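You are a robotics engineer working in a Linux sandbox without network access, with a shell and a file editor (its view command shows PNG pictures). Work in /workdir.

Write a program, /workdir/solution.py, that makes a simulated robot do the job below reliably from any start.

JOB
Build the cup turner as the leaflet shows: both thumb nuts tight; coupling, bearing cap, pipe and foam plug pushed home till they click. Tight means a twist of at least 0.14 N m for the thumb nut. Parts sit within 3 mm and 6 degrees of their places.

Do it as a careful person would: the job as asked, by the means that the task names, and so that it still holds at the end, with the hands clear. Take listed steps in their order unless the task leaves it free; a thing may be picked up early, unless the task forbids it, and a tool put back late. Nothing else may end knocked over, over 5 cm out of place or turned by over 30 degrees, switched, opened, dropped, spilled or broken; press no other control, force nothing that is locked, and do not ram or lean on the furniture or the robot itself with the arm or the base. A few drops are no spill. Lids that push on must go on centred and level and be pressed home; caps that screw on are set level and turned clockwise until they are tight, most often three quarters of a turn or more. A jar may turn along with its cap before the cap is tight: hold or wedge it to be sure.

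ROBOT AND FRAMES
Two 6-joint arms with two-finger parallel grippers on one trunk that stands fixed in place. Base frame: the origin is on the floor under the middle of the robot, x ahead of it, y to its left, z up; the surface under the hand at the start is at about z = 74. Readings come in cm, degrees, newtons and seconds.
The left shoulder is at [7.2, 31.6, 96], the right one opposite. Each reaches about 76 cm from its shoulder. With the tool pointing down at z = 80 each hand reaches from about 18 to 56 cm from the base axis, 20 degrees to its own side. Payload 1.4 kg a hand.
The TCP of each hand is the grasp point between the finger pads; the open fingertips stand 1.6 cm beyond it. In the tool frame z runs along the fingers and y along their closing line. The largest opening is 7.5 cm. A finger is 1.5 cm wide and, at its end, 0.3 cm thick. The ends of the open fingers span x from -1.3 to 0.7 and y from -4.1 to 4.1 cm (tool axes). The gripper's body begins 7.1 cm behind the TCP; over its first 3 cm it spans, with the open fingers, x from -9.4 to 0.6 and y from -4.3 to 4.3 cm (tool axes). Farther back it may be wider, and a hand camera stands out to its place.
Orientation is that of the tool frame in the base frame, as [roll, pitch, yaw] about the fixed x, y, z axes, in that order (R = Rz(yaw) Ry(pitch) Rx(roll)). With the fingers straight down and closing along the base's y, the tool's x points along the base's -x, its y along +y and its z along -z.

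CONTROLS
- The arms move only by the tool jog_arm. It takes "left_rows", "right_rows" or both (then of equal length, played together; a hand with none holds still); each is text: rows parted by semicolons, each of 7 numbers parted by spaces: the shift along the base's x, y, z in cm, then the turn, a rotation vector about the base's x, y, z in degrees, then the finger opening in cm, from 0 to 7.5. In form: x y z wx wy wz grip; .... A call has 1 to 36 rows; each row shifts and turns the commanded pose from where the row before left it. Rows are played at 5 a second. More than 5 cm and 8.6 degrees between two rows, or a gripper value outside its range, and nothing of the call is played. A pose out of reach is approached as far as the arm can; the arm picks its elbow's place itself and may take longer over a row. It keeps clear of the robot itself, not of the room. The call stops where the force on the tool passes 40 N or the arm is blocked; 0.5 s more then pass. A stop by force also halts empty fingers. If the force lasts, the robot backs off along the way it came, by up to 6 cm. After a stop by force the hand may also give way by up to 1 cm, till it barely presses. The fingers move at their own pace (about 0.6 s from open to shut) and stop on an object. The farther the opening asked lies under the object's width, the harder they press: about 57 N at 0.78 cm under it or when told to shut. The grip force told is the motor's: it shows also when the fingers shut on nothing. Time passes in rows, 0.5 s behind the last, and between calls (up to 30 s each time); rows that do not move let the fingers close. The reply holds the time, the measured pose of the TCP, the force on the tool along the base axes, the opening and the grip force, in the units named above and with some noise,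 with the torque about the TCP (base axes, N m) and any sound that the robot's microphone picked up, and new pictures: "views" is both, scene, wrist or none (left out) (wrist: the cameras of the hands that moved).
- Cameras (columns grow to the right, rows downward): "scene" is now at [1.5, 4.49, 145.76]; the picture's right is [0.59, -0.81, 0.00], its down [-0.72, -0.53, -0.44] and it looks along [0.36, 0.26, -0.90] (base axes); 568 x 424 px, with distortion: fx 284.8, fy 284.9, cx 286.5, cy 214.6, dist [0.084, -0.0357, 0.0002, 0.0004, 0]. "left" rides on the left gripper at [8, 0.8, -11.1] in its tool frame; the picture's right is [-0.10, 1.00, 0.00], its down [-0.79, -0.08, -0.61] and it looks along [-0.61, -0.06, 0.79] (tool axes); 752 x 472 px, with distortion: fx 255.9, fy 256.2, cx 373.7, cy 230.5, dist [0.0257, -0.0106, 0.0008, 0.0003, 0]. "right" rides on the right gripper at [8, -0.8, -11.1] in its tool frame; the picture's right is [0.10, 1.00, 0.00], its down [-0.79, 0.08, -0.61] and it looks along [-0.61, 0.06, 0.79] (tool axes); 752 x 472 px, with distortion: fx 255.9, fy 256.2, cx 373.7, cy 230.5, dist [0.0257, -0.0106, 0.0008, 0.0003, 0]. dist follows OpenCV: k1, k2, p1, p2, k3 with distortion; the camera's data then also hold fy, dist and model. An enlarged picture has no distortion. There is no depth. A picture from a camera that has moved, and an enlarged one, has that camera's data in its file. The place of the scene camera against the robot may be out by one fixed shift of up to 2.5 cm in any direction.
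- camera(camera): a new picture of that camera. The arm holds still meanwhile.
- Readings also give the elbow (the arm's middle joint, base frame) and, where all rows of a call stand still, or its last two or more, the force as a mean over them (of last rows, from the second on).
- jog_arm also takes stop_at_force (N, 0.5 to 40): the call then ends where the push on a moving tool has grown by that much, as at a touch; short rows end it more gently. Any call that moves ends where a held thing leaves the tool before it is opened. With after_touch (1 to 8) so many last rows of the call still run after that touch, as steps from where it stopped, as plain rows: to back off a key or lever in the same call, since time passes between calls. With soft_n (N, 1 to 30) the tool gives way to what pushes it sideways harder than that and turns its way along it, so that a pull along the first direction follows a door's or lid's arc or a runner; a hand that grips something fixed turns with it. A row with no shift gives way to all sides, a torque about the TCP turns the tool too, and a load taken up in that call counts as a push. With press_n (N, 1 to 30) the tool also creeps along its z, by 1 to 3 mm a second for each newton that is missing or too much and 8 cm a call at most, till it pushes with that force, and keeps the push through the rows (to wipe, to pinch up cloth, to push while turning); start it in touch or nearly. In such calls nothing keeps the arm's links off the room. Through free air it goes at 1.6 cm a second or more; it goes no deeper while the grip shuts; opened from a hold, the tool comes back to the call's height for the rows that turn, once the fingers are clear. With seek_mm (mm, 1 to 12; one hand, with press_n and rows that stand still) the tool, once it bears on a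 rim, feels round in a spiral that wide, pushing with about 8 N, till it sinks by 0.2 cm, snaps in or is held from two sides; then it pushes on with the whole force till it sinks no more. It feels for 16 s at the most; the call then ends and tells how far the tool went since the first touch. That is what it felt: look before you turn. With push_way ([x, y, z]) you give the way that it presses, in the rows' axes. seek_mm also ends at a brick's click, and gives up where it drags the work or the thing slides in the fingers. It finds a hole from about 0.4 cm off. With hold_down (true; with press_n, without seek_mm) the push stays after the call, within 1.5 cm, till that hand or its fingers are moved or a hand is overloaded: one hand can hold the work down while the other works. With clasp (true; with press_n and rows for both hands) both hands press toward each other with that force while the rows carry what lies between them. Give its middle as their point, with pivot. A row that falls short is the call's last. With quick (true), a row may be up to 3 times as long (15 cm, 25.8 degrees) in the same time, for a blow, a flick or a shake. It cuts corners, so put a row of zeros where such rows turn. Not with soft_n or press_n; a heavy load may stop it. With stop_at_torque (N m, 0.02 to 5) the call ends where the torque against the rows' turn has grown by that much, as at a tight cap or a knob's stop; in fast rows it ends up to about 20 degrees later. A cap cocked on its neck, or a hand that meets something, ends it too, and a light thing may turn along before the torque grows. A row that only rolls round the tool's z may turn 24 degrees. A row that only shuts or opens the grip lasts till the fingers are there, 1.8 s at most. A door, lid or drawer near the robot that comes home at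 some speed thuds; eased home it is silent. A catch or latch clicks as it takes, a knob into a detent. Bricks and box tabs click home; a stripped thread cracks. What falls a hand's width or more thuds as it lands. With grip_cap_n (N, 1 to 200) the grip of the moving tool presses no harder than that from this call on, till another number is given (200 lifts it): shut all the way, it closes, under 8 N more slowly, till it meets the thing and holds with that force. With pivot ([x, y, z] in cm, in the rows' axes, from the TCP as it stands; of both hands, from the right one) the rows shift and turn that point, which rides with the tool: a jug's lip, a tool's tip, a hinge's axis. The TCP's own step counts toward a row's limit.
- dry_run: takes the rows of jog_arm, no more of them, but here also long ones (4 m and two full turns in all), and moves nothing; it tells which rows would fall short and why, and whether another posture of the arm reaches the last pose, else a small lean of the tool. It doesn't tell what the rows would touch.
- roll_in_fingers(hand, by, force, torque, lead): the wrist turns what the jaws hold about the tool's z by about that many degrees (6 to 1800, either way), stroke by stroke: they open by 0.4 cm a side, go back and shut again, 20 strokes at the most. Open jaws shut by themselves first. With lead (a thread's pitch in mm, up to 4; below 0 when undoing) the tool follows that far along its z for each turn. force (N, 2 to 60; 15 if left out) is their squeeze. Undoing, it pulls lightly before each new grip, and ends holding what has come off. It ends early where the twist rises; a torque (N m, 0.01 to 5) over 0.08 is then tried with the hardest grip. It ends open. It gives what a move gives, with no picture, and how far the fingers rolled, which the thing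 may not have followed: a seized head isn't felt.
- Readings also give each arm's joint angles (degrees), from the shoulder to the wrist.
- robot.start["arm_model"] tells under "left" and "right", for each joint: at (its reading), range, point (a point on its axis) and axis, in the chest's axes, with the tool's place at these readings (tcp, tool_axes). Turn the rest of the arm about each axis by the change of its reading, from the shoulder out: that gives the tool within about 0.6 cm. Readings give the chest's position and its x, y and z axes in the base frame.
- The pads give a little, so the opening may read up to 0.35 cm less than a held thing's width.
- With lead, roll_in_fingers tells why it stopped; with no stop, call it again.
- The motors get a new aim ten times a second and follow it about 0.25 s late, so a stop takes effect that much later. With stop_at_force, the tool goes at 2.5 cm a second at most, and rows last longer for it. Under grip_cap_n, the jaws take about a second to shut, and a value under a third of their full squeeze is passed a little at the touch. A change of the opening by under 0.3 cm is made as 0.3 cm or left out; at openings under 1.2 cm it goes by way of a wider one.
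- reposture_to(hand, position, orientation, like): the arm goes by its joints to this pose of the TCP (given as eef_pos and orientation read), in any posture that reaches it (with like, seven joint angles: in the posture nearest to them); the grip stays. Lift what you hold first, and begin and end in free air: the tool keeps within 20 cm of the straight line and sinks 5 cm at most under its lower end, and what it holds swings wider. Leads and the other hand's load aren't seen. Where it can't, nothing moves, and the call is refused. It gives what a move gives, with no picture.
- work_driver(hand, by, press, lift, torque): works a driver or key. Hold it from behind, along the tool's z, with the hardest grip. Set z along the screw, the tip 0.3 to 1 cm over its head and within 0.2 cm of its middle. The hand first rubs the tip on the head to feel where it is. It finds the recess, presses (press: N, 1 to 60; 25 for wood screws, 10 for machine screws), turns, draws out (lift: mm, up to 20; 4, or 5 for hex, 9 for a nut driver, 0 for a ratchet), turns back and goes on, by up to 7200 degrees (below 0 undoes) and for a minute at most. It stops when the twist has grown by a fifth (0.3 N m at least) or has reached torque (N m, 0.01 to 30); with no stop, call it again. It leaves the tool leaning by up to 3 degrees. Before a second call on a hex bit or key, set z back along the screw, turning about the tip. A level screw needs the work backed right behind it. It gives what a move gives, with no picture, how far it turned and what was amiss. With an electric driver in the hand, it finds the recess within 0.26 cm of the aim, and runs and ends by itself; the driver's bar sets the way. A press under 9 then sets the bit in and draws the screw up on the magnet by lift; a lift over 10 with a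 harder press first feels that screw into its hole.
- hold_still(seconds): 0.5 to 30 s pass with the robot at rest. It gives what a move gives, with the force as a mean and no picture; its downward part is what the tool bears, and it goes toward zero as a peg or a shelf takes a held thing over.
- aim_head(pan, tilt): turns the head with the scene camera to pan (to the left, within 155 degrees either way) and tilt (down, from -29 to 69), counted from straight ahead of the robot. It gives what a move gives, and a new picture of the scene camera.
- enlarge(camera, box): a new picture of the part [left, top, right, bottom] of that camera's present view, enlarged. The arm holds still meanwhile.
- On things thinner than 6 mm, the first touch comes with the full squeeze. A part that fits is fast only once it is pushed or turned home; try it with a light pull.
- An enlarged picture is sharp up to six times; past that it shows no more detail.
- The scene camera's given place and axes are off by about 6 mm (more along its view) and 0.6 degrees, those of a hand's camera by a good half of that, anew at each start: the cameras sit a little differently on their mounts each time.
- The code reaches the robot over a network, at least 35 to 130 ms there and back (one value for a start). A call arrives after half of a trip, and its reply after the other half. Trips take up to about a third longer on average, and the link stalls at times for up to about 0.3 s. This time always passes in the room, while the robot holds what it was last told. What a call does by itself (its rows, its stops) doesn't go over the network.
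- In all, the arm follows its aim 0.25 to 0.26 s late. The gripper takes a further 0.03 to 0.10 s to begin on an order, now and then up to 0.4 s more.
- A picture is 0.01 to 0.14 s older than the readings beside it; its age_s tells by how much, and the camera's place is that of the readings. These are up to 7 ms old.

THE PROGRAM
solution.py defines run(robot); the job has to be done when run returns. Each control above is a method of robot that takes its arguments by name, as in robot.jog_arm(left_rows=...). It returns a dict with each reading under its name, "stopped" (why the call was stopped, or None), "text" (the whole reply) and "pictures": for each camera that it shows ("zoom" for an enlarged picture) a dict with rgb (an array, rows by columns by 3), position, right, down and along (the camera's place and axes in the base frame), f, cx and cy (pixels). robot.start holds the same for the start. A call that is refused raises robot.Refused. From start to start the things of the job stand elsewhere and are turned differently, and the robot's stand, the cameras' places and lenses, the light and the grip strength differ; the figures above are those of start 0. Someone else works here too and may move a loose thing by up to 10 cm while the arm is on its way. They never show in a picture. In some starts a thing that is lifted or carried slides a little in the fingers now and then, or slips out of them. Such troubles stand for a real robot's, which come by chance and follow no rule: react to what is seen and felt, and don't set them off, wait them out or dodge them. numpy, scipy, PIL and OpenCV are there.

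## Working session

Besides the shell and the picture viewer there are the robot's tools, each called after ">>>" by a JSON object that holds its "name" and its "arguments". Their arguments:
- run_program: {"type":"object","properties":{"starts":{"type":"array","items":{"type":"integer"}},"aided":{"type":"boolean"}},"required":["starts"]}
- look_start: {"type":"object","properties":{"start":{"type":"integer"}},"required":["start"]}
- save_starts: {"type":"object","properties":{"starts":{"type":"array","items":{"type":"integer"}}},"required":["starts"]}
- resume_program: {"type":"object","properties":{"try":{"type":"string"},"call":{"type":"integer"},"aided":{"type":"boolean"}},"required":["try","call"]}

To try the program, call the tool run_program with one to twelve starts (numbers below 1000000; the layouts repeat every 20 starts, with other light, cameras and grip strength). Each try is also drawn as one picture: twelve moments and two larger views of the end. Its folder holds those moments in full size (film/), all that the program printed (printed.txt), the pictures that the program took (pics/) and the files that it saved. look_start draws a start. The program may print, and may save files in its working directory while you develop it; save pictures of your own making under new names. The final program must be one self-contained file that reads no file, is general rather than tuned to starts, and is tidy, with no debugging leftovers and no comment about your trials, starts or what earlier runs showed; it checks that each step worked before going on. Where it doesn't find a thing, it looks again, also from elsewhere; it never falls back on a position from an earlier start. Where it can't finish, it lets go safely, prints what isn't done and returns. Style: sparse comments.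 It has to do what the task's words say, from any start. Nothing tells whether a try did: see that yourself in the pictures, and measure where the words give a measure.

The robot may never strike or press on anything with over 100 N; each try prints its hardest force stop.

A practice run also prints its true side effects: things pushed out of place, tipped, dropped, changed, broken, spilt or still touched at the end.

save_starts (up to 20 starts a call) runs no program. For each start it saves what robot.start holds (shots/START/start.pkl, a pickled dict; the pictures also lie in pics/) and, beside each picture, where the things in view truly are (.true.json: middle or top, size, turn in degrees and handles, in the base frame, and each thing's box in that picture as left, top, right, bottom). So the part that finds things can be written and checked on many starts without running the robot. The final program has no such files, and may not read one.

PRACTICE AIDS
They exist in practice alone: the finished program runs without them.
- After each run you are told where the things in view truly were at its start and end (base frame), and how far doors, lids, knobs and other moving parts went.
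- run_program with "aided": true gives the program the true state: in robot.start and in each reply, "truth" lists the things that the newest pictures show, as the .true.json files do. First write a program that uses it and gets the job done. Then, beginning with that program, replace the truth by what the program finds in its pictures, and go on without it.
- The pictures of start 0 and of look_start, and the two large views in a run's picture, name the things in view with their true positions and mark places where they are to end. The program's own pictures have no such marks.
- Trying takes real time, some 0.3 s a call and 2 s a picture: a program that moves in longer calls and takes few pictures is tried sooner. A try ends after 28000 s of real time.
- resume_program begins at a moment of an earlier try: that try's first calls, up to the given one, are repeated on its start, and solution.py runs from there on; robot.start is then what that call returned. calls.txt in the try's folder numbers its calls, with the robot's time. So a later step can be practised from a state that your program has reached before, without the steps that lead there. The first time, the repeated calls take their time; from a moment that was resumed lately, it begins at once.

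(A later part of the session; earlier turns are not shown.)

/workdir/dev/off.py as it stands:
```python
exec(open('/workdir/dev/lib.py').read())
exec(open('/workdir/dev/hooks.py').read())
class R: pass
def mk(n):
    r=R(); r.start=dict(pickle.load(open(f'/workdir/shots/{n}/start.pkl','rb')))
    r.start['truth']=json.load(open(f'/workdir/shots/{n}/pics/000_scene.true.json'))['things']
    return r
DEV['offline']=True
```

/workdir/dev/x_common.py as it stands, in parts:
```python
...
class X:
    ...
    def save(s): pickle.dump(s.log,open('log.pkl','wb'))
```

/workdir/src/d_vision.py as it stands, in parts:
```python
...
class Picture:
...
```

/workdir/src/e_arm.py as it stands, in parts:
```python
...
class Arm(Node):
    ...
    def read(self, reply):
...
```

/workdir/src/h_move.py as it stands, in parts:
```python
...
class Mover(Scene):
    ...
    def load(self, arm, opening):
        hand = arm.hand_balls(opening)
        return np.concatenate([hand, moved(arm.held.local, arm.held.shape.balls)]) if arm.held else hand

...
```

>>> {"name": "run_program", "arguments": {"starts": [0,3,4,5,6,9,10,11], "aided": true}}

```text
start 0: the program ran to its end; ended at 60 s after 41 calls; force stops 0; side effects: none; picture: runs/036_start0/film.png
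truly, at the start (base frame, cm): turner base middle [32.5, 30.0, 75.0], turned -90.0 degrees; motor upright middle [37.2, 70.3, 81.0], turned -89.0 degrees; pipe upright middle [37.4, 63.3, 80.0], turned -89.0 degrees; drip tray middle [19.7, 11.2, 76.7], turned 67.0 degrees; geared motor middle [37.6, 55.2, 79.0], turned 97.0 degrees; clamp bar middle [45.1, 72.1, 76.4], turned -4.0 degrees; bearing bush middle [31.6, -8.9, 77.6], turned -95.0 degrees; thumb nut middle [31.1, 59.6, 76.4], turned 131.0 degrees; thumb nut middle [29.8, 47.2, 74.6], turned 6.0 degrees; shaft coupling middle [31.8, -1.8, 77.1], turned 89.0 degrees; bearing cap middle [19.9, 66.8, 76.4], turned 180.0 degrees; banded pipe middle [39.8, -0.5, 76.8], turned -95.0 degrees; green foam plug middle [31.9, 6.4, 78.6], turned -91.0 degrees; motor parts board middle [31.4, 62.2, 75.4], turned -89.0 degrees; pipe parts board middle [30.3, -0.3, 75.0], turned -91.0 degrees; purple t-shirt middle [35.1, -39.0, 76.8], its own corners (two of the hem, then the upper outer ends) [[33.3, -45.3, 74.2], [42.0, -42.4, 74.2], [44.7, -39.4, 74.1], [26.9, -43.4, 74.1]], the middle of its top edge [37.2, -29.0, 74.2], 20% lying open
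truly, at the end (base frame, cm): turner base middle [32.5, 30.0, 75.0], turned -90.0 degrees; motor upright middle [37.2, 70.3, 81.0], turned -89.0 degrees; pipe upright middle [37.4, 63.3, 80.0], turned -89.0 degrees; drip tray middle [19.7, 11.2, 76.7], turned 67.0 degrees; geared motor middle [37.6, 55.2, 79.0], turned 97.0 degrees; clamp bar middle [45.1, 72.1, 76.4], turned -4.0 degrees; bearing bush middle [31.6, -8.9, 77.6], turned -95.0 degrees; thumb nut middle [31.1, 59.6, 76.4], turned 131.0 degrees; thumb nut middle [29.8, 47.2, 74.6], turned 6.0 degrees; shaft coupling middle [31.8, -1.8, 77.1], turned 89.0 degrees; bearing cap middle [19.9, 66.8, 76.4], turned 180.0 degrees; banded pipe middle [39.8, -0.5, 76.8], turned -95.0 degrees; green foam plug middle [31.9, 6.4, 78.6], turned -91.0 degrees; motor parts board middle [31.4, 62.2, 75.4], turned -89.0 degrees; purple t-shirt middle [35.1, -39.0, 76.8], its own corners (two of the hem, then the upper outer ends) [[33.3, -45.3, 74.2], [42.0, -42.4, 74.2], [44.7, -39.4, 74.1], [26.9, -43.4, 74.1]], the middle of its top edge [37.2, -29.0, 74.2], 20% lying open
done 60s real, cpu 3

start 3: the program ran to its end; ended at 59 s after 39 calls; force stops 0; side effects: none; picture: runs/036_start3/film.png
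truly, at the start (base frame, cm): turner base middle [26.4, 19.2, 75.0], turned -88.0 degrees; motor upright middle [34.4, 60.4, 81.0], turned -92.0 degrees; pipe upright middle [34.1, 53.4, 80.0], turned -92.0 degrees; drip tray middle [25.4, -14.6, 76.7], turned 35.0 degrees; geared motor middle [33.9, 45.3, 79.0], turned 92.0 degrees; clamp bar middle [18.5, 62.2, 76.4], turned -124.0 degrees; bearing bush middle [34.8, -20.1, 77.6], turned 141.0 degrees; thumb nut middle [25.7, 50.4, 76.4], turned -107.0 degrees; thumb nut middle [30.0, 37.3, 74.6], turned 172.0 degrees; shaft coupling middle [34.5, -13.1, 77.1], turned 92.0 degrees; bearing cap middle [17.3, 51.3, 76.4], turned -174.0 degrees; banded pipe middle [42.5, -11.3, 76.8], turned 141.0 degrees; green foam plug middle [34.2, -4.9, 78.6], turned -88.0 degrees; pipe parts board middle [33.0, -11.7, 75.0], turned -88.0 degrees; motor parts board middle [28.1, 52.6, 75.4], turned -92.0 degrees; purple t-shirt middle [35.1, -49.0, 76.8], its own corners (two of the hem, then the upper outer ends) [[33.3, -55.3, 74.2], [42.0, -52.4, 74.2], [44.7, -49.4, 74.1], [26.9, -53.4, 74.1]], the middle of its top edge [37.2, -39.0, 74.2], 20% lying open
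truly, at the end (base frame, cm): turner base middle [26.4, 19.2, 75.0], turned -88.0 degrees; motor upright middle [34.4, 60.4, 81.0], turned -92.0 degrees; pipe upright middle [34.1, 53.4, 80.0], turned -92.0 degrees; drip tray middle [25.4, -14.6, 76.7], turned 35.0 degrees; geared motor middle [33.9, 45.3, 79.0], turned 92.0 degrees; clamp bar middle [18.5, 62.2, 76.4], turned -124.0 degrees; bearing bush middle [34.8, -20.1, 77.6], turned 141.0 degrees; thumb nut middle [25.7, 50.4, 76.4], turned -107.0 degrees; thumb nut middle [30.0, 37.3, 74.6], turned 172.0 degrees; shaft coupling middle [34.5, -13.1, 77.1], turned 92.0 degrees; bearing cap middle [17.3, 51.3, 76.4], turned -174.0 degrees; banded pipe middle [42.5, -11.3, 76.8], turned 141.0 degrees; green foam plug middle [34.2, -4.9, 78.6], turned -88.0 degrees; motor parts board middle [28.1, 52.6, 75.4], turned -92.0 degrees; purple t-shirt middle [35.1, -49.0, 76.8], its own corners (two of the hem, then the upper outer ends) [[33.3, -55.3, 74.2], [42.0, -52.4, 74.2], [44.7, -49.4, 74.1], [26.9, -53.4, 74.1]], the middle of its top edge [37.2, -39.0, 74.2], 20% lying open
done 45s real, cpu 2

start 4: the program ran to its end; ended at 61 s after 41 calls; force stops 0; side effects: none; picture: runs/036_start4/film.png
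truly, at the start (base frame, cm): turner base middle [33.9, 25.3, 75.0], turned -173.0 degrees; motor upright middle [36.6, 69.9, 81.0], turned -90.0 degrees; pipe upright middle [36.6, 62.9, 80.0], turned -90.0 degrees; drip tray middle [21.5, -2.7, 76.7], turned -83.0 degrees; geared motor middle [36.7, 54.8, 79.0], turned 96.0 degrees; clamp bar middle [24.6, 65.0, 76.4], turned 119.0 degrees; bearing bush middle [32.5, -9.9, 77.6], turned -175.0 degrees; thumb nut middle [36.3, 59.6, 76.4], turned 82.0 degrees; thumb nut middle [23.4, 45.8, 74.6], turned -157.0 degrees; shaft coupling middle [31.6, -2.9, 77.1], turned 98.0 degrees; bearing cap middle [29.0, 53.8, 76.4], turned -19.0 degrees; banded pipe middle [39.4, -0.4, 76.8], turned -175.0 degrees; green foam plug middle [30.6, 5.2, 78.6], turned -83.0 degrees; pipe parts board middle [30.0, -1.6, 75.0], turned -83.0 degrees; motor parts board middle [30.7, 61.9, 75.4], turned -90.0 degrees; purple t-shirt middle [35.1, -39.0, 76.8], its own corners (two of the hem, then the upper outer ends) [[33.3, -45.3, 74.2], [42.0, -42.4, 74.2], [44.7, -39.4, 74.1], [26.9, -43.4, 74.1]], the middle of its top edge [37.2, -29.0, 74.2], 20% lying open
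truly, at the end (base frame, cm): turner base middle [33.9, 25.3, 75.0], turned -173.0 degrees; motor upright middle [36.6, 69.9, 81.0], turned -90.0 degrees; pipe upright middle [36.6, 62.9, 80.0], turned -90.0 degrees; drip tray middle [21.5, -2.7, 76.7], turned -83.0 degrees; geared motor middle [36.7, 54.8, 79.0], turned 96.0 degrees; clamp bar middle [24.6, 65.0, 76.4], turned 119.0 degrees; bearing bush middle [32.5, -9.9, 77.6], turned -175.0 degrees; thumb nut middle [36.3, 59.6, 76.4], turned 82.0 degrees; thumb nut middle [23.4, 45.8, 74.6], turned -157.0 degrees; shaft coupling middle [31.6, -2.9, 77.1], turned 98.0 degrees; bearing cap middle [29.0, 53.8, 76.4], turned -19.0 degrees; banded pipe middle [39.4, -0.4, 76.8], turned -175.0 degrees; green foam plug middle [30.6, 5.2, 78.6], turned -83.0 degrees; motor parts board middle [30.7, 61.9, 75.4], turned -90.0 degrees; purple t-shirt middle [35.1, -39.0, 76.8], its own corners (two of the hem, then the upper outer ends) [[33.3, -45.3, 74.2], [42.0, -42.4, 74.2], [44.7, -39.4, 74.1], [26.9, -43.4, 74.1]], the middle of its top edge [37.2, -29.0, 74.2], 20% lying open
done 58s real, cpu 2

start 5: the program ran to its end; ended at 57 s after 39 calls; force stops 0; side effects: none; picture: runs/036_start5/film.png
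truly, at the start (base frame, cm): turner base middle [32.5, 20.0, 75.0], turned -90.0 degrees; motor upright middle [39.1, 60.1, 81.0], turned -87.0 degrees; pipe upright middle [39.5, 53.1, 80.0], turned -87.0 degrees; drip tray middle [21.3, 0.6, 76.7], turned 70.0 degrees; geared motor middle [39.9, 45.0, 79.0], turned 96.0 degrees; clamp bar middle [26.1, 59.9, 76.4], turned -87.0 degrees; bearing bush middle [31.7, -18.2, 77.6], turned -102.0 degrees; thumb nut middle [21.1, 50.0, 76.4], turned 18.0 degrees; thumb nut middle [31.8, 37.0, 74.6], turned -29.0 degrees; shaft coupling middle [31.9, -11.2, 77.1], turned 88.0 degrees; bearing cap middle [28.9, 48.2, 76.4], turned 13.0 degrees; banded pipe middle [40.0, -9.9, 76.8], turned -102.0 degrees; green foam plug middle [32.2, -3.0, 78.6], turned -92.0 degrees; pipe parts board middle [30.5, -9.6, 75.0], turned -92.0 degrees; motor parts board middle [33.5, 51.8, 75.4], turned -87.0 degrees; purple t-shirt middle [35.1, -49.0, 76.8], its own corners (two of the hem, then the upper outer ends) [[33.3, -55.3, 74.2], [42.0, -52.4, 74.2], [44.7, -49.4, 74.1], [26.9, -53.4, 74.1]], the middle of its top edge [37.2, -39.0, 74.2], 20% lying open
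truly, at the end (base frame, cm): turner base middle [32.5, 20.0, 75.0], turned -90.0 degrees; motor upright middle [39.1, 60.1, 81.0], turned -87.0 degrees; pipe upright middle [39.5, 53.1, 80.0], turned -87.0 degrees; drip tray middle [21.3, 0.6, 76.7], turned 70.0 degrees; geared motor middle [39.9, 45.0, 79.0], turned 96.0 degrees; clamp bar middle [26.1, 59.9, 76.4], turned -87.0 degrees; bearing bush middle [31.7, -18.2, 77.6], turned -102.0 degrees; thumb nut middle [21.1, 50.0, 76.4], turned 18.0 degrees; thumb nut middle [31.8, 37.0, 74.6], turned -29.0 degrees; shaft coupling middle [31.9, -11.2, 77.1], turned 88.0 degrees; bearing cap middle [28.9, 48.2, 76.4], turned 13.0 degrees; banded pipe middle [40.0, -9.9, 76.8], turned -102.0 degrees; green foam plug middle [32.2, -3.0, 78.6], turned -92.0 degrees; purple t-shirt middle [35.1, -49.0, 76.8], its own corners (two of the hem, then the upper outer ends) [[33.3, -55.3, 74.2], [42.0, -52.4, 74.2], [44.7, -49.4, 74.1], [26.9, -53.4, 74.1]], the middle of its top edge [37.2, -39.0, 74.2], 20% lying open; motor parts board middle [33.5, 51.8, 75.4], turned -87.0 degrees
done 43s real, cpu 2

start 6: the program ran to its end; ended at 60 s after 39 calls; force stops 0; side effects: none; picture: runs/036_start6/film.png
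truly, at the start (base frame, cm): turner base middle [35.9, 25.1, 75.0], turned -96.0 degrees; motor upright middle [49.5, 64.0, 81.0], turned -104.0 degrees; pipe upright middle [47.8, 57.2, 80.0], turned -104.0 degrees; drip tray middle [35.0, 2.0, 76.7], turned 82.0 degrees; geared motor middle [45.9, 49.3, 79.0], turned 84.0 degrees; clamp bar middle [38.9, 68.6, 76.4], turned -157.0 degrees; bearing bush middle [44.1, -14.1, 77.6], turned -112.0 degrees; thumb nut middle [57.3, 63.6, 76.4], turned 56.0 degrees; thumb nut middle [27.6, 45.7, 74.6], turned -14.0 degrees; shaft coupling middle [43.8, -7.1, 77.1], turned 93.0 degrees; bearing cap middle [25.1, 60.5, 74.7], turned 145.0 degrees; banded pipe middle [51.8, -5.3, 76.8], turned -112.0 degrees; green foam plug middle [43.5, 1.1, 78.6], turned -88.0 degrees; pipe parts board middle [42.3, -5.7, 75.0], turned -88.0 degrees; motor parts board middle [41.8, 57.6, 75.4], turned -104.0 degrees; purple t-shirt middle [45.1, -44.0, 76.8], its own corners (two of the hem, then the upper outer ends) [[43.3, -50.3, 74.2], [52.0, -47.4, 74.2], [54.7, -44.4, 74.1], [36.9, -48.4, 74.1]], the middle of its top edge [47.2, -34.0, 74.2], 20% lying open
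truly, at the end (base frame, cm): turner base middle [35.9, 25.1, 75.0], turned -96.0 degrees; motor upright middle [49.5, 64.0, 81.0], turned -104.0 degrees; pipe upright middle [47.8, 57.2, 80.0], turned -104.0 degrees; drip tray middle [35.0, 2.0, 76.7], turned 82.0 degrees; geared motor middle [45.9, 49.3, 79.0], turned 84.0 degrees; clamp bar middle [38.9, 68.6, 76.4], turned -157.0 degrees; bearing bush middle [44.1, -14.1, 77.6], turned -112.0 degrees; thumb nut middle [27.6, 45.7, 74.6], turned -14.0 degrees; shaft coupling middle [43.8, -7.1, 77.1], turned 93.0 degrees; bearing cap middle [25.1, 60.5, 74.7], turned 145.0 degrees; banded pipe middle [51.8, -5.3, 76.8], turned -112.0 degrees; green foam plug middle [43.5, 1.1, 78.6], turned -88.0 degrees
done 57s real, cpu 2

start 9: the program ran to its end; ended at 61 s after 39 calls; force stops 0; side effects: none; picture: runs/036_start9/film.png
truly, at the start (base frame, cm): turner base middle [39.4, 25.4, 75.0], turned -79.0 degrees; motor upright middle [36.2, 64.4, 81.0], turned -88.0 degrees; pipe upright middle [36.5, 57.4, 80.0], turned -88.0 degrees; drip tray middle [25.9, -4.9, 76.7], turned -92.0 degrees; geared motor middle [36.8, 49.3, 79.0], turned 97.0 degrees; clamp bar middle [19.3, 64.8, 76.4], turned -170.0 degrees; bearing bush middle [35.7, -13.7, 77.6], turned 176.0 degrees; thumb nut middle [25.3, 65.3, 76.4], turned 6.0 degrees; thumb nut middle [34.3, 43.5, 75.1], turned 2.0 degrees; shaft coupling middle [35.9, -6.6, 77.1], turned 89.0 degrees; bearing cap middle [46.4, 57.7, 74.6], turned -143.0 degrees; banded pipe middle [43.9, -5.4, 76.8], turned 176.0 degrees; green foam plug middle [36.1, 1.6, 78.6], turned -92.0 degrees; pipe parts board middle [34.4, -5.1, 75.0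], turned -92.0 degrees; motor parts board middle [30.5, 56.2, 75.4], turned -88.0 degrees; purple t-shirt middle [35.1, -44.0, 76.8], its own corners (two of the hem, then the upper outer ends) [[33.3, -50.3, 74.2], [42.0, -47.4, 74.2], [44.7, -44.4, 74.1], [26.9, -48.4, 74.1]], the middle of its top edge [37.2, -34.0, 74.2], 20% lying open
truly, at the end (base frame, cm): turner base middle [39.4, 25.4, 75.0], turned -79.0 degrees; motor upright middle [36.2, 64.4, 81.0], turned -88.0 degrees; pipe upright middle [36.5, 57.4, 80.0], turned -88.0 degrees; drip tray middle [25.9, -4.9, 76.7], turned -92.0 degrees; geared motor middle [36.8, 49.3, 79.0], turned 97.0 degrees; clamp bar middle [19.3, 64.8, 76.4], turned -170.0 degrees; bearing bush middle [35.7, -13.7, 77.6], turned 176.0 degrees; thumb nut middle [25.3, 65.3, 76.4], turned 6.0 degrees; thumb nut middle [34.3, 43.5, 75.1], turned 2.0 degrees; shaft coupling middle [35.9, -6.6, 77.1], turned 89.0 degrees; bearing cap middle [46.4, 57.7, 74.6], turned -143.0 degrees; banded pipe middle [43.9, -5.4, 76.8], turned 176.0 degrees; green foam plug middle [36.1, 1.6, 78.6], turned -92.0 degrees; motor parts board middle [30.5, 56.2, 75.4], turned -88.0 degrees; purple t-shirt middle [35.1, -44.0, 76.8], its own corners (two of the hem, then the upper outer ends) [[33.3, -50.3, 74.2], [42.0, -47.4, 74.2], [44.7, -44.4, 74.1], [26.9, -48.4, 74.1]], the middle of its top edge [37.2, -34.0, 74.2], 20% lying open
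done 44s real, cpu 2

start 10: the program ran to its end; ended at 60 s after 39 calls; force stops 0; side effects: none; picture: runs/036_start10/film.png
truly, at the start (base frame, cm): turner base middle [45.0, 11.2, 75.0], turned 113.0 degrees; motor upright middle [50.8, 50.3, 81.0], turned -88.0 degrees; pipe upright middle [51.0, 43.3, 80.0], turned -88.0 degrees; drip tray middle [38.5, -19.1, 76.7], turned -106.0 degrees; geared motor middle [51.2, 35.1, 79.0], turned 97.0 degrees; clamp bar middle [37.8, 50.4, 76.4], turned -88.0 degrees; bearing bush middle [45.8, -28.8, 77.6], turned -179.0 degrees; thumb nut middle [29.8, 47.8, 74.6], turned 2.0 degrees; thumb nut middle [56.7, 26.6, 74.6], turned -10.0 degrees; shaft coupling middle [46.4, -21.8, 77.1], turned 85.0 degrees; bearing cap middle [36.9, 40.5, 76.4], turned -76.0 degrees; banded pipe middle [54.5, -21.0, 76.8], turned -179.0 degrees; green foam plug middle [47.1, -13.6, 78.6], turned -95.0 degrees; pipe parts board middle [45.1, -20.2, 75.0], turned -95.0 degrees; motor parts board middle [45.0, 42.1, 75.4], turned -88.0 degrees
truly, at the end (base frame, cm): turner base middle [45.0, 11.2, 75.0], turned 113.0 degrees; motor upright middle [50.8, 50.3, 81.0], turned -88.0 degrees; pipe upright middle [51.0, 43.3, 80.0], turned -88.0 degrees; drip tray middle [38.5, -19.1, 76.7], turned -106.0 degrees; geared motor middle [51.2, 35.1, 79.0], turned 97.0 degrees; clamp bar middle [37.8, 50.4, 76.4], turned -88.0 degrees; bearing bush middle [45.8, -28.8, 77.6], turned -179.0 degrees; thumb nut middle [29.8, 47.8, 74.6], turned 2.0 degrees; thumb nut middle [56.7, 26.6, 74.6], turned -10.0 degrees; shaft coupling middle [46.4, -21.8, 77.1], turned 85.0 degrees; bearing cap middle [36.9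, 40.5, 76.4], turned -76.0 degrees; banded pipe middle [54.5, -21.0, 76.8], turned -179.0 degrees; green foam plug middle [47.1, -13.6, 78.6], turned -95.0 degrees
done 48s real, cpu 2

start 11: the program ran to its end; ended at 56 s after 39 calls; force stops 0; side effects: none; picture: runs/036_start11/film.png
truly, at the start (base frame, cm): turner base middle [29.3, 9.8, 75.0], turned -11.0 degrees; motor upright middle [40.0, 55.4, 81.0], turned -103.0 degrees; pipe upright middle [38.4, 48.6, 80.0], turned -103.0 degrees; drip tray middle [24.5, -14.7, 76.7], turned 58.0 degrees; geared motor middle [36.6, 40.7, 79.0], turned 82.0 degrees; clamp bar middle [28.0, 46.0, 76.4], turned -20.0 degrees; bearing bush middle [35.0, -24.6, 77.6], turned -159.0 degrees; thumb nut middle [31.3, 58.1, 76.4], turned 86.0 degrees; thumb nut middle [29.0, 31.8, 74.6], turned 121.0 degrees; shaft coupling middle [35.3, -17.5, 77.1], turned 88.0 degrees; bearing cap middle [22.4, 53.1, 76.4], turned 58.0 degrees; banded pipe middle [43.3, -16.4, 76.8], turned -159.0 degrees; green foam plug middle [35.6, -9.4, 78.6], turned -92.0 degrees; motor parts board middle [32.3, 49.0, 75.4], turned -103.0 degrees; pipe parts board middle [33.8, -16.0, 75.0], turned -92.0 degrees; purple t-shirt middle [35.1, -54.0, 76.8], its own corners (two of the hem, then the upper outer ends) [[33.3, -60.3, 74.2], [42.0, -57.4, 74.2], [44.7, -54.4, 74.1], [26.9, -58.4, 74.1]], the middle of its top edge [37.2, -44.0, 74.2], 20% lying open
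truly, at the end (base frame, cm): turner base middle [29.3, 9.8, 75.0], turned -11.0 degrees; motor upright middle [40.0, 55.4, 81.0], turned -103.0 degrees; pipe upright middle [38.4, 48.6, 80.0], turned -103.0 degrees; drip tray middle [24.5, -14.7, 76.7], turned 58.0 degrees; geared motor middle [36.6, 40.7, 79.0], turned 82.0 degrees; clamp bar middle [28.0, 46.0, 76.4], turned -20.0 degrees; bearing bush middle [35.0, -24.6, 77.6], turned -159.0 degrees; thumb nut middle [31.3, 58.1, 76.4], turned 86.0 degrees; thumb nut middle [29.0, 31.8, 74.6], turned 121.0 degrees; shaft coupling middle [35.3, -17.5, 77.1], turned 88.0 degrees; bearing cap middle [22.4, 53.1, 76.4], turned 58.0 degrees; banded pipe middle [43.3, -16.4, 76.8], turned -159.0 degrees; green foam plug middle [35.6, -9.4, 78.6], turned -92.0 degrees; motor parts board middle [32.3, 49.0, 75.4], turned -103.0 degrees; purple t-shirt middle [35.1, -54.0, 76.8], its own corners (two of the hem, then the upper outer ends) [[33.3, -60.3, 74.2], [42.0, -57.4, 74.2], [44.7, -54.4, 74.1], [26.9, -58.4, 74.1]], the middle of its top edge [37.2, -44.0, 74.2], 20% lying open
done 57s real, cpu 2
```

>>> {"name": "run_program", "arguments": {"starts": [12,13,14,15,16,17,18,19], "aided": true}}

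```text
start 12: the program ran to its end; ended at 58 s after 39 calls; force stops 0; side effects: none; picture: runs/037_start12/film.png
truly, at the start (base frame, cm): turner base middle [39.3, 20.3, 75.0], turned -86.0 degrees; motor upright middle [43.3, 59.0, 81.0], turned -91.0 degrees; pipe upright middle [43.3, 52.0, 80.0], turned -91.0 degrees; drip tray middle [27.9, -8.2, 76.7], turned 92.0 degrees; geared motor middle [43.2, 43.9, 79.0], turned 95.0 degrees; clamp bar middle [34.8, 58.2, 76.4], turned 178.0 degrees; bearing bush middle [40.5, -19.7, 77.6], turned -97.0 degrees; thumb nut middle [35.6, 49.0, 76.4], turned -164.0 degrees; thumb nut middle [26.4, 35.7, 74.6], turned -133.0 degrees; shaft coupling middle [40.9, -12.7, 77.1], turned 87.0 degrees; bearing cap middle [21.3, 52.6, 74.6], turned 0.0 degrees; banded pipe middle [49.0, -11.6, 76.8], turned -97.0 degrees; green foam plug middle [41.4, -4.5, 78.6], turned -93.0 degrees; motor parts board middle [37.2, 51.1, 75.4], turned -91.0 degrees; pipe parts board middle [39.5, -11.1, 75.0], turned -93.0 degrees; purple t-shirt middle [40.1, -49.0, 76.8], its own corners (two of the hem, then the upper outer ends) [[38.3, -55.3, 74.2], [47.0, -52.4, 74.2], [49.7, -49.4, 74.1], [31.9, -53.4, 74.1]], the middle of its top edge [42.2, -39.0, 74.2], 20% lying open
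truly, at the end (base frame, cm): turner base middle [39.3, 20.3, 75.0], turned -86.0 degrees; motor upright middle [43.3, 59.0, 81.0], turned -91.0 degrees; pipe upright middle [43.3, 52.0, 80.0], turned -91.0 degrees; drip tray middle [27.9, -8.2, 76.7], turned 92.0 degrees; geared motor middle [43.2, 43.9, 79.0], turned 95.0 degrees; clamp bar middle [34.8, 58.2, 76.4], turned 178.0 degrees; bearing bush middle [40.5, -19.7, 77.6], turned -97.0 degrees; thumb nut middle [35.6, 49.0, 76.4], turned -164.0 degrees; thumb nut middle [26.4, 35.7, 74.6], turned -133.0 degrees; shaft coupling middle [40.9, -12.7, 77.1], turned 87.0 degrees; bearing cap middle [21.3, 52.6, 74.6], turned 0.0 degrees; banded pipe middle [49.0, -11.6, 76.8], turned -97.0 degrees; green foam plug middle [41.4, -4.5, 78.6], turned -93.0 degrees; motor parts board middle [37.2, 51.1, 75.4], turned -91.0 degrees; purple t-shirt middle [40.1, -49.0, 76.8], its own corners (two of the hem, then the upper outer ends) [[38.3, -55.3, 74.2], [47.0, -52.4, 74.2], [49.7, -49.4, 74.1], [31.9, -53.4, 74.1]], the middle of its top edge [42.2, -39.0, 74.2], 20% lying open
done 45s real, cpu 2

start 13: the program ran to its end; ended at 57 s after 39 calls; force stops 0; side effects: none; picture: runs/037_start13/film.png
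truly, at the start (base frame, cm): turner base middle [46.4, 19.3, 75.0], turned -63.0 degrees; motor upright middle [52.0, 59.8, 81.0], turned -95.0 degrees; pipe upright middle [51.3, 52.8, 80.0], turned -95.0 degrees; drip tray middle [32.3, 1.3, 76.5], turned -112.0 degrees; geared motor middle [50.6, 44.7, 79.0], turned 89.0 degrees; clamp bar middle [39.0, 50.7, 76.4], turned -102.0 degrees; bearing bush middle [44.0, -20.1, 77.6], turned -104.0 degrees; thumb nut middle [34.0, 57.3, 76.4], turned 6.0 degrees; thumb nut middle [36.8, 34.6, 74.6], turned -63.0 degrees; shaft coupling middle [44.0, -13.1, 77.1], turned 90.0 degrees; bearing cap middle [58.7, 55.6, 76.4], turned 17.0 degrees; banded pipe middle [52.0, -11.6, 76.8], turned -104.0 degrees; green foam plug middle [44.0, -4.9, 78.6], turned -90.0 degrees; pipe parts board middle [42.5, -11.6, 75.0], turned -90.0 degrees; motor parts board middle [45.3, 52.4, 75.4], turned -95.0 degrees
truly, at the end (base frame, cm): turner base middle [46.4, 19.3, 75.0], turned -63.0 degrees; motor upright middle [52.0, 59.8, 81.0], turned -95.0 degrees; pipe upright middle [51.3, 52.8, 80.0], turned -95.0 degrees; drip tray middle [32.3, 1.3, 76.5], turned -112.0 degrees; geared motor middle [50.6, 44.7, 79.0], turned 89.0 degrees; clamp bar middle [39.0, 50.7, 76.4], turned -102.0 degrees; bearing bush middle [44.0, -20.1, 77.6], turned -104.0 degrees; thumb nut middle [34.0, 57.3, 76.4], turned 6.0 degrees; thumb nut middle [36.8, 34.6, 74.6], turned -63.0 degrees; shaft coupling middle [44.0, -13.1, 77.1], turned 90.0 degrees; bearing cap middle [58.7, 55.6, 76.4], turned 17.0 degrees; banded pipe middle [52.0, -11.6, 76.8], turned -104.0 degrees; green foam plug middle [44.0, -4.9, 78.6], turned -90.0 degrees
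done 46s real, cpu 3

start 14: the program ran to its end; ended at 59 s after 41 calls; force stops 0; side effects: none; picture: runs/037_start14/film.png
truly, at the start (base frame, cm): turner base middle [36.7, 29.5, 75.0], turned 96.0 degrees; motor upright middle [44.2, 69.1, 81.0], turned -85.0 degrees; pipe upright middle [44.8, 62.1, 80.0], turned -85.0 degrees; drip tray middle [30.6, -3.3, 76.7], turned 80.0 degrees; geared motor middle [45.5, 54.0, 79.0], turned 98.0 degrees; clamp bar middle [25.4, 71.3, 76.4], turned 121.0 degrees; bearing bush middle [39.8, -9.3, 77.6], turned 138.0 degrees; thumb nut middle [35.0, 58.7, 76.4], turned -47.0 degrees; thumb nut middle [32.9, 48.1, 76.4], turned -136.0 degrees; shaft coupling middle [39.9, -2.3, 77.1], turned 90.0 degrees; bearing cap middle [29.2, 59.2, 76.4], turned -90.0 degrees; banded pipe middle [47.9, -0.9, 76.8], turned 138.0 degrees; green foam plug middle [40.0, 5.9, 78.6], turned -91.0 degrees; pipe parts board middle [38.4, -0.8, 75.0], turned -91.0 degrees; motor parts board middle [38.9, 60.6, 75.4], turned -85.0 degrees; purple t-shirt middle [45.1, -39.0, 76.8], its own corners (two of the hem, then the upper outer ends) [[43.3, -45.3, 74.2], [52.0, -42.4, 74.2], [54.7, -39.4, 74.1], [36.9, -43.4, 74.1]], the middle of its top edge [47.2, -29.0, 74.2], 20% lying open
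truly, at the end (base frame, cm): turner base middle [36.7, 29.5, 75.0], turned 96.0 degrees; motor upright middle [44.2, 69.1, 81.0], turned -85.0 degrees; pipe upright middle [44.8, 62.1, 80.0], turned -85.0 degrees; drip tray middle [30.6, -3.3, 76.7], turned 80.0 degrees; geared motor middle [45.5, 54.0, 79.0], turned 98.0 degrees; clamp bar middle [25.4, 71.3, 76.4], turned 121.0 degrees; bearing bush middle [39.8, -9.3, 77.6], turned 138.0 degrees; thumb nut middle [35.0, 58.7, 76.4], turned -47.0 degrees; thumb nut middle [32.9, 48.1, 76.4], turned -136.0 degrees; shaft coupling middle [39.9, -2.3, 77.1], turned 90.0 degrees; bearing cap middle [29.2, 59.2, 76.4], turned -90.0 degrees; banded pipe middle [47.9, -0.9, 76.8], turned 138.0 degrees; green foam plug middle [40.0, 5.9, 78.6], turned -91.0 degrees; motor parts board middle [38.9, 60.6, 75.4], turned -85.0 degrees
done 50s real, cpu 2

start 15: the program ran to its end; ended at 59 s after 39 calls; force stops 0; side effects: none; picture: runs/037_start15/film.png
truly, at the start (base frame, cm): turner base middle [41.5, 16.9, 75.0], turned 13.0 degrees; motor upright middle [47.7, 54.3, 81.0], turned -84.0 degrees; pipe upright middle [48.4, 47.4, 80.0], turned -84.0 degrees; drip tray middle [34.7, -7.7, 76.7], turned 75.0 degrees; geared motor middle [49.3, 39.3, 79.0], turned 101.0 degrees; clamp bar middle [34.0, 51.0, 76.4], turned -99.0 degrees; bearing bush middle [45.5, -20.4, 77.6], turned -115.0 degrees; thumb nut middle [39.8, 36.9, 76.4], turned 133.0 degrees; thumb nut middle [34.6, 31.8, 75.1], turned -173.0 degrees; shaft coupling middle [45.8, -13.4, 77.1], turned 88.0 degrees; bearing cap middle [30.7, 41.4, 76.4], turned -124.0 degrees; banded pipe middle [53.8, -12.1, 76.8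], turned -115.0 degrees; green foam plug middle [46.1, -5.2, 78.6], turned -92.0 degrees; pipe parts board middle [44.3, -11.8, 75.0], turned -92.0 degrees; motor parts board middle [42.5, 45.7, 75.4], turned -84.0 degrees; purple t-shirt middle [45.1, -49.0, 76.8], its own corners (two of the hem, then the upper outer ends) [[43.3, -55.3, 74.2], [52.0, -52.4, 74.2], [54.7, -49.4, 74.1], [36.9, -53.4, 74.1]], the middle of its top edge [47.2, -39.0, 74.2], 20% lying open
truly, at the end (base frame, cm): turner base middle [41.5, 16.9, 75.0], turned 13.0 degrees; motor upright middle [47.7, 54.3, 81.0], turned -84.0 degrees; pipe upright middle [48.4, 47.4, 80.0], turned -84.0 degrees; drip tray middle [34.7, -7.7, 76.7], turned 75.0 degrees; geared motor middle [49.3, 39.3, 79.0], turned 101.0 degrees; clamp bar middle [34.0, 51.0, 76.4], turned -99.0 degrees; bearing bush middle [45.5, -20.4, 77.6], turned -115.0 degrees; thumb nut middle [39.8, 36.9, 76.4], turned 133.0 degrees; thumb nut middle [34.6, 31.8, 75.1], turned -173.0 degrees; shaft coupling middle [45.8, -13.4, 77.1], turned 88.0 degrees; bearing cap middle [30.7, 41.4, 76.4], turned -124.0 degrees; banded pipe middle [53.8, -12.1, 76.8], turned -115.0 degrees; green foam plug middle [46.1, -5.2, 78.6], turned -92.0 degrees
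done 45s real, cpu 3

start 16: the program ran to its end; ended at 55 s after 39 calls; force stops 0; side effects: none; picture: runs/037_start16/film.png
truly, at the start (base frame, cm): turner base middle [41.1, 10.3, 75.0], turned -93.0 degrees; motor upright middle [45.1, 50.3, 81.0], turned -90.0 degrees; pipe upright middle [45.1, 43.3, 80.0], turned -90.0 degrees; drip tray middle [28.7, -14.2, 76.7], turned -90.0 degrees; geared motor middle [45.1, 35.2, 79.0], turned 94.0 degrees; clamp bar middle [25.2, 52.2, 76.4], turned -166.0 degrees; bearing bush middle [40.1, -29.5, 77.6], turned -103.0 degrees; thumb nut middle [31.9, 46.5, 76.4], turned -49.0 degrees; thumb nut middle [28.8, 26.8, 74.6], turned -138.0 degrees; shaft coupling middle [39.4, -22.5, 77.1], turned 96.0 degrees; bearing cap middle [36.5, 50.4, 76.4], turned 55.0 degrees; banded pipe middle [47.2, -20.2, 76.8], turned -103.0 degrees; green foam plug middle [38.5, -14.3, 78.6], turned -84.0 degrees; pipe parts board middle [37.7, -21.2, 75.0], turned -84.0 degrees; motor parts board middle [39.1, 42.3, 75.4], turned -90.0 degrees; purple t-shirt middle [40.1, -59.0, 76.8], its own corners (two of the hem, then the upper outer ends) [[38.3, -65.3, 74.2], [47.0, -62.4, 74.2], [49.7, -59.4, 74.1], [31.9, -63.4, 74.1]], the middle of its top edge [42.2, -49.0, 74.2], 20% lying open
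truly, at the end (base frame, cm): turner base middle [41.1, 10.3, 75.0], turned -93.0 degrees; motor upright middle [45.1, 50.3, 81.0], turned -90.0 degrees; pipe upright middle [45.1, 43.3, 80.0], turned -90.0 degrees; drip tray middle [28.7, -14.2, 76.7], turned -90.0 degrees; geared motor middle [45.1, 35.2, 79.0], turned 94.0 degrees; clamp bar middle [25.2, 52.2, 76.4], turned -166.0 degrees; bearing bush middle [40.1, -29.5, 77.6], turned -103.0 degrees; thumb nut middle [31.9, 46.5, 76.4], turned -49.0 degrees; thumb nut middle [28.8, 26.8, 74.6], turned -138.0 degrees; shaft coupling middle [39.4, -22.5, 77.1], turned 96.0 degrees; bearing cap middle [36.5, 50.4, 76.4], turned 55.0 degrees; banded pipe middle [47.2, -20.2, 76.8], turned -103.0 degrees; green foam plug middle [38.5, -14.3, 78.6], turned -84.0 degrees; purple t-shirt middle [40.1, -59.0, 76.8], its own corners (two of the hem, then the upper outer ends) [[38.3, -65.3, 74.2], [47.0, -62.4, 74.2], [49.7, -59.4, 74.1], [31.9, -63.4, 74.1]], the middle of its top edge [42.2, -49.0, 74.2], 20% lying open
done 47s real, cpu 3

start 17: the program ran to its end; ended at 61 s after 41 calls; force stops 0; side effects: none; picture: runs/037_start17/film.png
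truly, at the start (base frame, cm): turner base middle [32.9, 29.3, 75.0], turned 88.0 degrees; motor upright middle [44.3, 68.8, 81.0], turned -82.0 degrees; pipe upright middle [45.3, 61.9, 80.0], turned -82.0 degrees; drip tray middle [26.7, 5.3, 76.7], turned 82.0 degrees; geared motor middle [46.4, 53.8, 79.0], turned 105.0 degrees; clamp bar middle [39.8, 65.0, 76.4], turned -81.0 degrees; bearing bush middle [40.4, -8.8, 77.6], turned -90.0 degrees; thumb nut middle [22.7, 56.0, 74.6], turned -8.0 degrees; thumb nut middle [44.1, 46.6, 74.6], turned 135.0 degrees; shaft coupling middle [40.1, -1.8, 77.1], turned 93.0 degrees; bearing cap middle [51.5, 73.5, 76.4], turned -19.0 degrees; banded pipe middle [48.0, 0.1, 76.8], turned -90.0 degrees; green foam plug middle [39.6, 6.4, 78.6], turned -87.0 degrees; pipe parts board middle [38.5, -0.4, 75.0], turned -87.0 degrees; motor parts board middle [39.5, 60.0, 75.4], turned -82.0 degrees
truly, at the end (base frame, cm): turner base middle [32.9, 29.3, 75.0], turned 88.0 degrees; motor upright middle [44.3, 68.8, 81.0], turned -82.0 degrees; pipe upright middle [45.3, 61.9, 80.0], turned -82.0 degrees; drip tray middle [26.7, 5.3, 76.7], turned 82.0 degrees; geared motor middle [46.4, 53.8, 79.0], turned 105.0 degrees; clamp bar middle [39.8, 65.0, 76.4], turned -81.0 degrees; bearing bush middle [40.4, -8.8, 77.6], turned -90.0 degrees; thumb nut middle [22.7, 56.0, 74.6], turned -8.0 degrees; thumb nut middle [44.1, 46.6, 74.6], turned 135.0 degrees; shaft coupling middle [40.1, -1.8, 77.1], turned 93.0 degrees; bearing cap middle [51.5, 73.5, 76.4], turned -19.0 degrees; banded pipe middle [48.0, 0.1, 76.8], turned -90.0 degrees; green foam plug middle [39.6, 6.4, 78.6], turned -87.0 degrees; motor parts board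 middle [39.5, 60.0, 75.4], turned -82.0 degrees
done 46s real, cpu 3

start 18: the program ran to its end; ended at 57 s after 39 calls; force stops 0; side effects: none; picture: runs/037_start18/film.png
truly, at the start (base frame, cm): turner base middle [38.7, 23.3, 75.0], turned -95.0 degrees; motor upright middle [40.9, 62.9, 81.0], turned -97.0 degrees; pipe upright middle [40.1, 55.9, 80.0], turned -97.0 degrees; drip tray middle [23.3, 1.2, 76.7], turned 86.0 degrees; geared motor middle [39.1, 47.9, 79.0], turned 87.0 degrees; clamp bar middle [25.5, 66.9, 76.4], turned -39.0 degrees; bearing bush middle [33.0, -14.8, 77.6], turned -110.0 degrees; thumb nut middle [31.5, 56.9, 76.4], turned -139.0 degrees; thumb nut middle [28.3, 42.6, 74.6], turned 22.0 degrees; shaft coupling middle [33.2, -7.8, 77.1], turned 88.0 degrees; bearing cap middle [22.2, 54.6, 76.4], turned -90.0 degrees; banded pipe middle [41.2, -6.5, 76.8], turned -110.0 degrees; green foam plug middle [33.4, 0.4, 78.6], turned -92.0 degrees; pipe parts board middle [31.7, -6.2, 75.0], turned -92.0 degrees; motor parts board middle [34.0, 55.7, 75.4], turned -97.0 degrees; purple t-shirt middle [35.1, -44.0, 76.8], its own corners (two of the hem, then the upper outer ends) [[33.3, -50.3, 74.2], [42.0, -47.4, 74.2], [44.7, -44.4, 74.1], [26.9, -48.4, 74.1]], the middle of its top edge [37.2, -34.0, 74.2], 20% lying open
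truly, at the end (base frame, cm): turner base middle [38.7, 23.3, 75.0], turned -95.0 degrees; motor upright middle [40.9, 62.9, 81.0], turned -97.0 degrees; pipe upright middle [40.1, 55.9, 80.0], turned -97.0 degrees; drip tray middle [23.3, 1.2, 76.7], turned 86.0 degrees; geared motor middle [39.1, 47.9, 79.0], turned 87.0 degrees; clamp bar middle [25.5, 66.9, 76.4], turned -39.0 degrees; bearing bush middle [33.0, -14.8, 77.6], turned -110.0 degrees; thumb nut middle [31.5, 56.9, 76.4], turned -139.0 degrees; thumb nut middle [28.3, 42.6, 74.6], turned 22.0 degrees; shaft coupling middle [33.2, -7.8, 77.1], turned 88.0 degrees; bearing cap middle [22.2, 54.6, 76.4], turned -90.0 degrees; banded pipe middle [41.2, -6.5, 76.8], turned -110.0 degrees; green foam plug middle [33.4, 0.4, 78.6], turned -92.0 degrees; purple t-shirt middle [35.1, -44.0, 76.8], its own corners (two of the hem, then the upper outer ends) [[33.3, -50.3, 74.2], [42.0, -47.4, 74.2], [44.7, -44.4, 74.1], [26.9, -48.4, 74.1]], the middle of its top edge [37.2, -34.0, 74.2], 20% lying open; motor parts board middle [34.0, 55.7, 75.4], turned -97.0 degrees
done 44s real, cpu 2

start 19: the program ran to its end; ended at 57 s after 39 calls; force stops 0; side effects: none; picture: runs/037_start19/film.png
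truly, at the start (base frame, cm): turner base middle [35.5, 24.2, 75.0], turned 158.0 degrees; motor upright middle [45.0, 59.3, 81.0], turned -91.0 degrees; pipe upright middle [44.8, 52.3, 80.0], turned -91.0 degrees; drip tray middle [26.2, 5.0, 76.7], turned 164.0 degrees; geared motor middle [44.6, 44.2, 79.0], turned 91.0 degrees; clamp bar middle [28.4, 60.2, 76.4], turned 6.0 degrees; bearing bush middle [34.0, -16.3, 77.6], turned -108.0 degrees; thumb nut middle [33.6, 47.8, 76.4], turned -83.0 degrees; thumb nut middle [26.0, 40.3, 76.4], turned -6.0 degrees; shaft coupling middle [34.8, -9.3, 77.1], turned 84.0 degrees; bearing cap middle [31.1, 52.1, 76.4], turned 77.0 degrees; banded pipe middle [42.9, -8.7, 76.8], turned -108.0 degrees; green foam plug middle [35.7, -1.2, 78.6], turned -96.0 degrees; pipe parts board middle [33.5, -7.7, 75.0], turned -96.0 degrees; motor parts board middle [38.8, 51.5, 75.4], turned -91.0 degrees
truly, at the end (base frame, cm): turner base middle [35.5, 24.2, 75.0], turned 158.0 degrees; motor upright middle [45.0, 59.3, 81.0], turned -91.0 degrees; pipe upright middle [44.8, 52.3, 80.0], turned -91.0 degrees; drip tray middle [26.2, 5.0, 76.7], turned 164.0 degrees; geared motor middle [44.6, 44.2, 79.0], turned 91.0 degrees; clamp bar middle [28.4, 60.2, 76.4], turned 6.0 degrees; bearing bush middle [34.0, -16.3, 77.6], turned -108.0 degrees; thumb nut middle [33.6, 47.8, 76.4], turned -83.0 degrees; thumb nut middle [26.0, 40.3, 76.4], turned -6.0 degrees; shaft coupling middle [34.8, -9.3, 77.1], turned 84.0 degrees; bearing cap middle [31.1, 52.1, 76.4], turned 77.0 degrees; banded pipe middle [42.9, -8.7, 76.8], turned -108.0 degrees; green foam plug middle [35.7, -1.2, 78.6], turned -96.0 degrees; motor parts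 board middle [38.8, 51.5, 75.4], turned -91.0 degrees; purple t-shirt middle [40.1, -49.0, 76.8], its own corners (two of the hem, then the upper outer ends) [[38.3, -55.3, 74.2], [47.0, -52.4, 74.2], [49.7, -49.4, 74.1], [31.9, -53.4, 74.1]], the middle of its top edge [42.2, -39.0, 74.2], 20% lying open
done 46s real, cpu 3
```

```bash
cd /workdir; cat dev/lib.py dev/mont.py; cat > dev/sv.py <<'EOF'
# survey data loader
exec(open('/workdir/dev/off.py').read())
def survey(n):
    d = [p for p in sorted(glob.glob(f'/workdir/runs/03[5-7]_start{n}')) if os.path.exists(p + '/survey.pkl')][-1]
    data = pickle.load(open(d + '/survey.pkl', 'rb'))
    for x in data: x['rgb'] = cv2.imdecode(x['rgb'], 1)
    r = R(); r.start = pickle.load(open(d + '/start.pkl', 'rb'))
    return r, data
def shown(s, x):
    for a in s.arms: a.read(x['reply'])
    s.head.parent.local = x['head']
    d = dict(rgb=x['rgb'], f=x['f'][0], fy=x['f'][1], cx=x['centre'][0] + 0.5, cy=x['centre'][1] + 0.5, dist=x['dist'])
    return Picture(d, s.cameras[x['cam']])
EOF
python - <<'EOF'
exec(open('/workdir/dev/sv.py').read())
r,data=survey(7)
print([(x['cam'],x['rgb'].shape,x['f'][0].round()) for x in data])
ims=[x['rgb'] for x in data[:7]]+[r.start['pictures']['scene']['rgb']]
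ims=[cv2.resize(i,(568,424)) for i in ims]+[np.zeros((424,568,3),np.uint8)]
Image.fromarray(np.vstack([np.hstack(ims[k:k+3]) for k in (0,3,6)])).save('/tmp/a.jpg',quality=88)
ims=[cv2.resize(x['rgb'],(600,376)) for x in data[7:]]
Image.fromarray(np.vstack([np.hstack(ims[k:k+3]) for k in (0,3,6)])).save('/tmp/b.jpg',quality=88)
print(data[0]['reply']['truth'][0])
EOF
```

```text
import sys,glob,pickle,time,json
sys.path.insert(0,'/workdir/dev')
for _f in sorted(glob.glob('/workdir/src/*.py')): exec(compile(open(_f).read(),_f,'exec'))
from mont import mont
np.set_printoptions(precision=2,suppress=True,linewidth=170)
import sys
from PIL import Image, ImageDraw
def mont(fs,out,c=2,scale=1.0,labels=None):
    ims=[Image.open(f).convert('RGB') if isinstance(f,str) else Image.fromarray(f) for f in fs]
    if scale!=1: ims=[im.resize((int(im.width*scale),int(im.height*scale)),Image.LANCZOS) for im in ims]
    w=max(i.width for i in ims); h=max(i.height for i in ims)
    M=Image.new('RGB',(w*c,h*((len(ims)+c-1)//c)))
    d=ImageDraw.Draw(M)
    for i,im in enumerate(ims):
        M.paste(im,((i%c)*w,(i//c)*h))
        l=labels[i] if labels else (fs[i][-28:] if isinstance(fs[i],str) else str(i))
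        d.text(((i%c)*w+3,(i//c)*h+3),l,fill=(255,255,0))
    M.save(out)
if __name__=='__main__':
    mont(sys.argv[4:],sys.argv[1],int(sys.argv[2]),float(sys.argv[3]))
[('scene', (424, 568, 3), np.float64(244.0)), ('scene', (421, 568, 3), np.float64(958.0)), ('scene', (421, 568, 3), np.float64(811.0)), ('scene', (421, 568, 3), np.float64(647.0)), ('scene', (421, 568, 3), np.float64(1171.0)), ('scene', (421, 568, 3), np.float64(1015.0)), ('scene', (421, 568, 3), np.float64(836.0)), ('left', (472, 752, 3), np.float64(256.0)), ('left', (472, 752, 3), np.float64(601.0)), ('left', (472, 752, 3), np.float64(586.0)), ('left', (472, 752, 3), np.float64(256.0)), ('left', (472, 752, 3), np.float64(905.0)), ('left', (472, 752, 3), np.float64(848.0)), ('right', (472, 752, 3), np.float64(256.0)), ('right', (472, 752, 3), np.float64(579.0)), ('right', (472, 752, 3), np.float64(616.0))]
{'name': 'turner base', 'centre': [34.7, 21.7, 75.0], 'size': [30.0, 12.0, 2.1], 'yaw': 125.0, 'tilt': 0, 'foot_top_z': [74.0, 76.1]}
```

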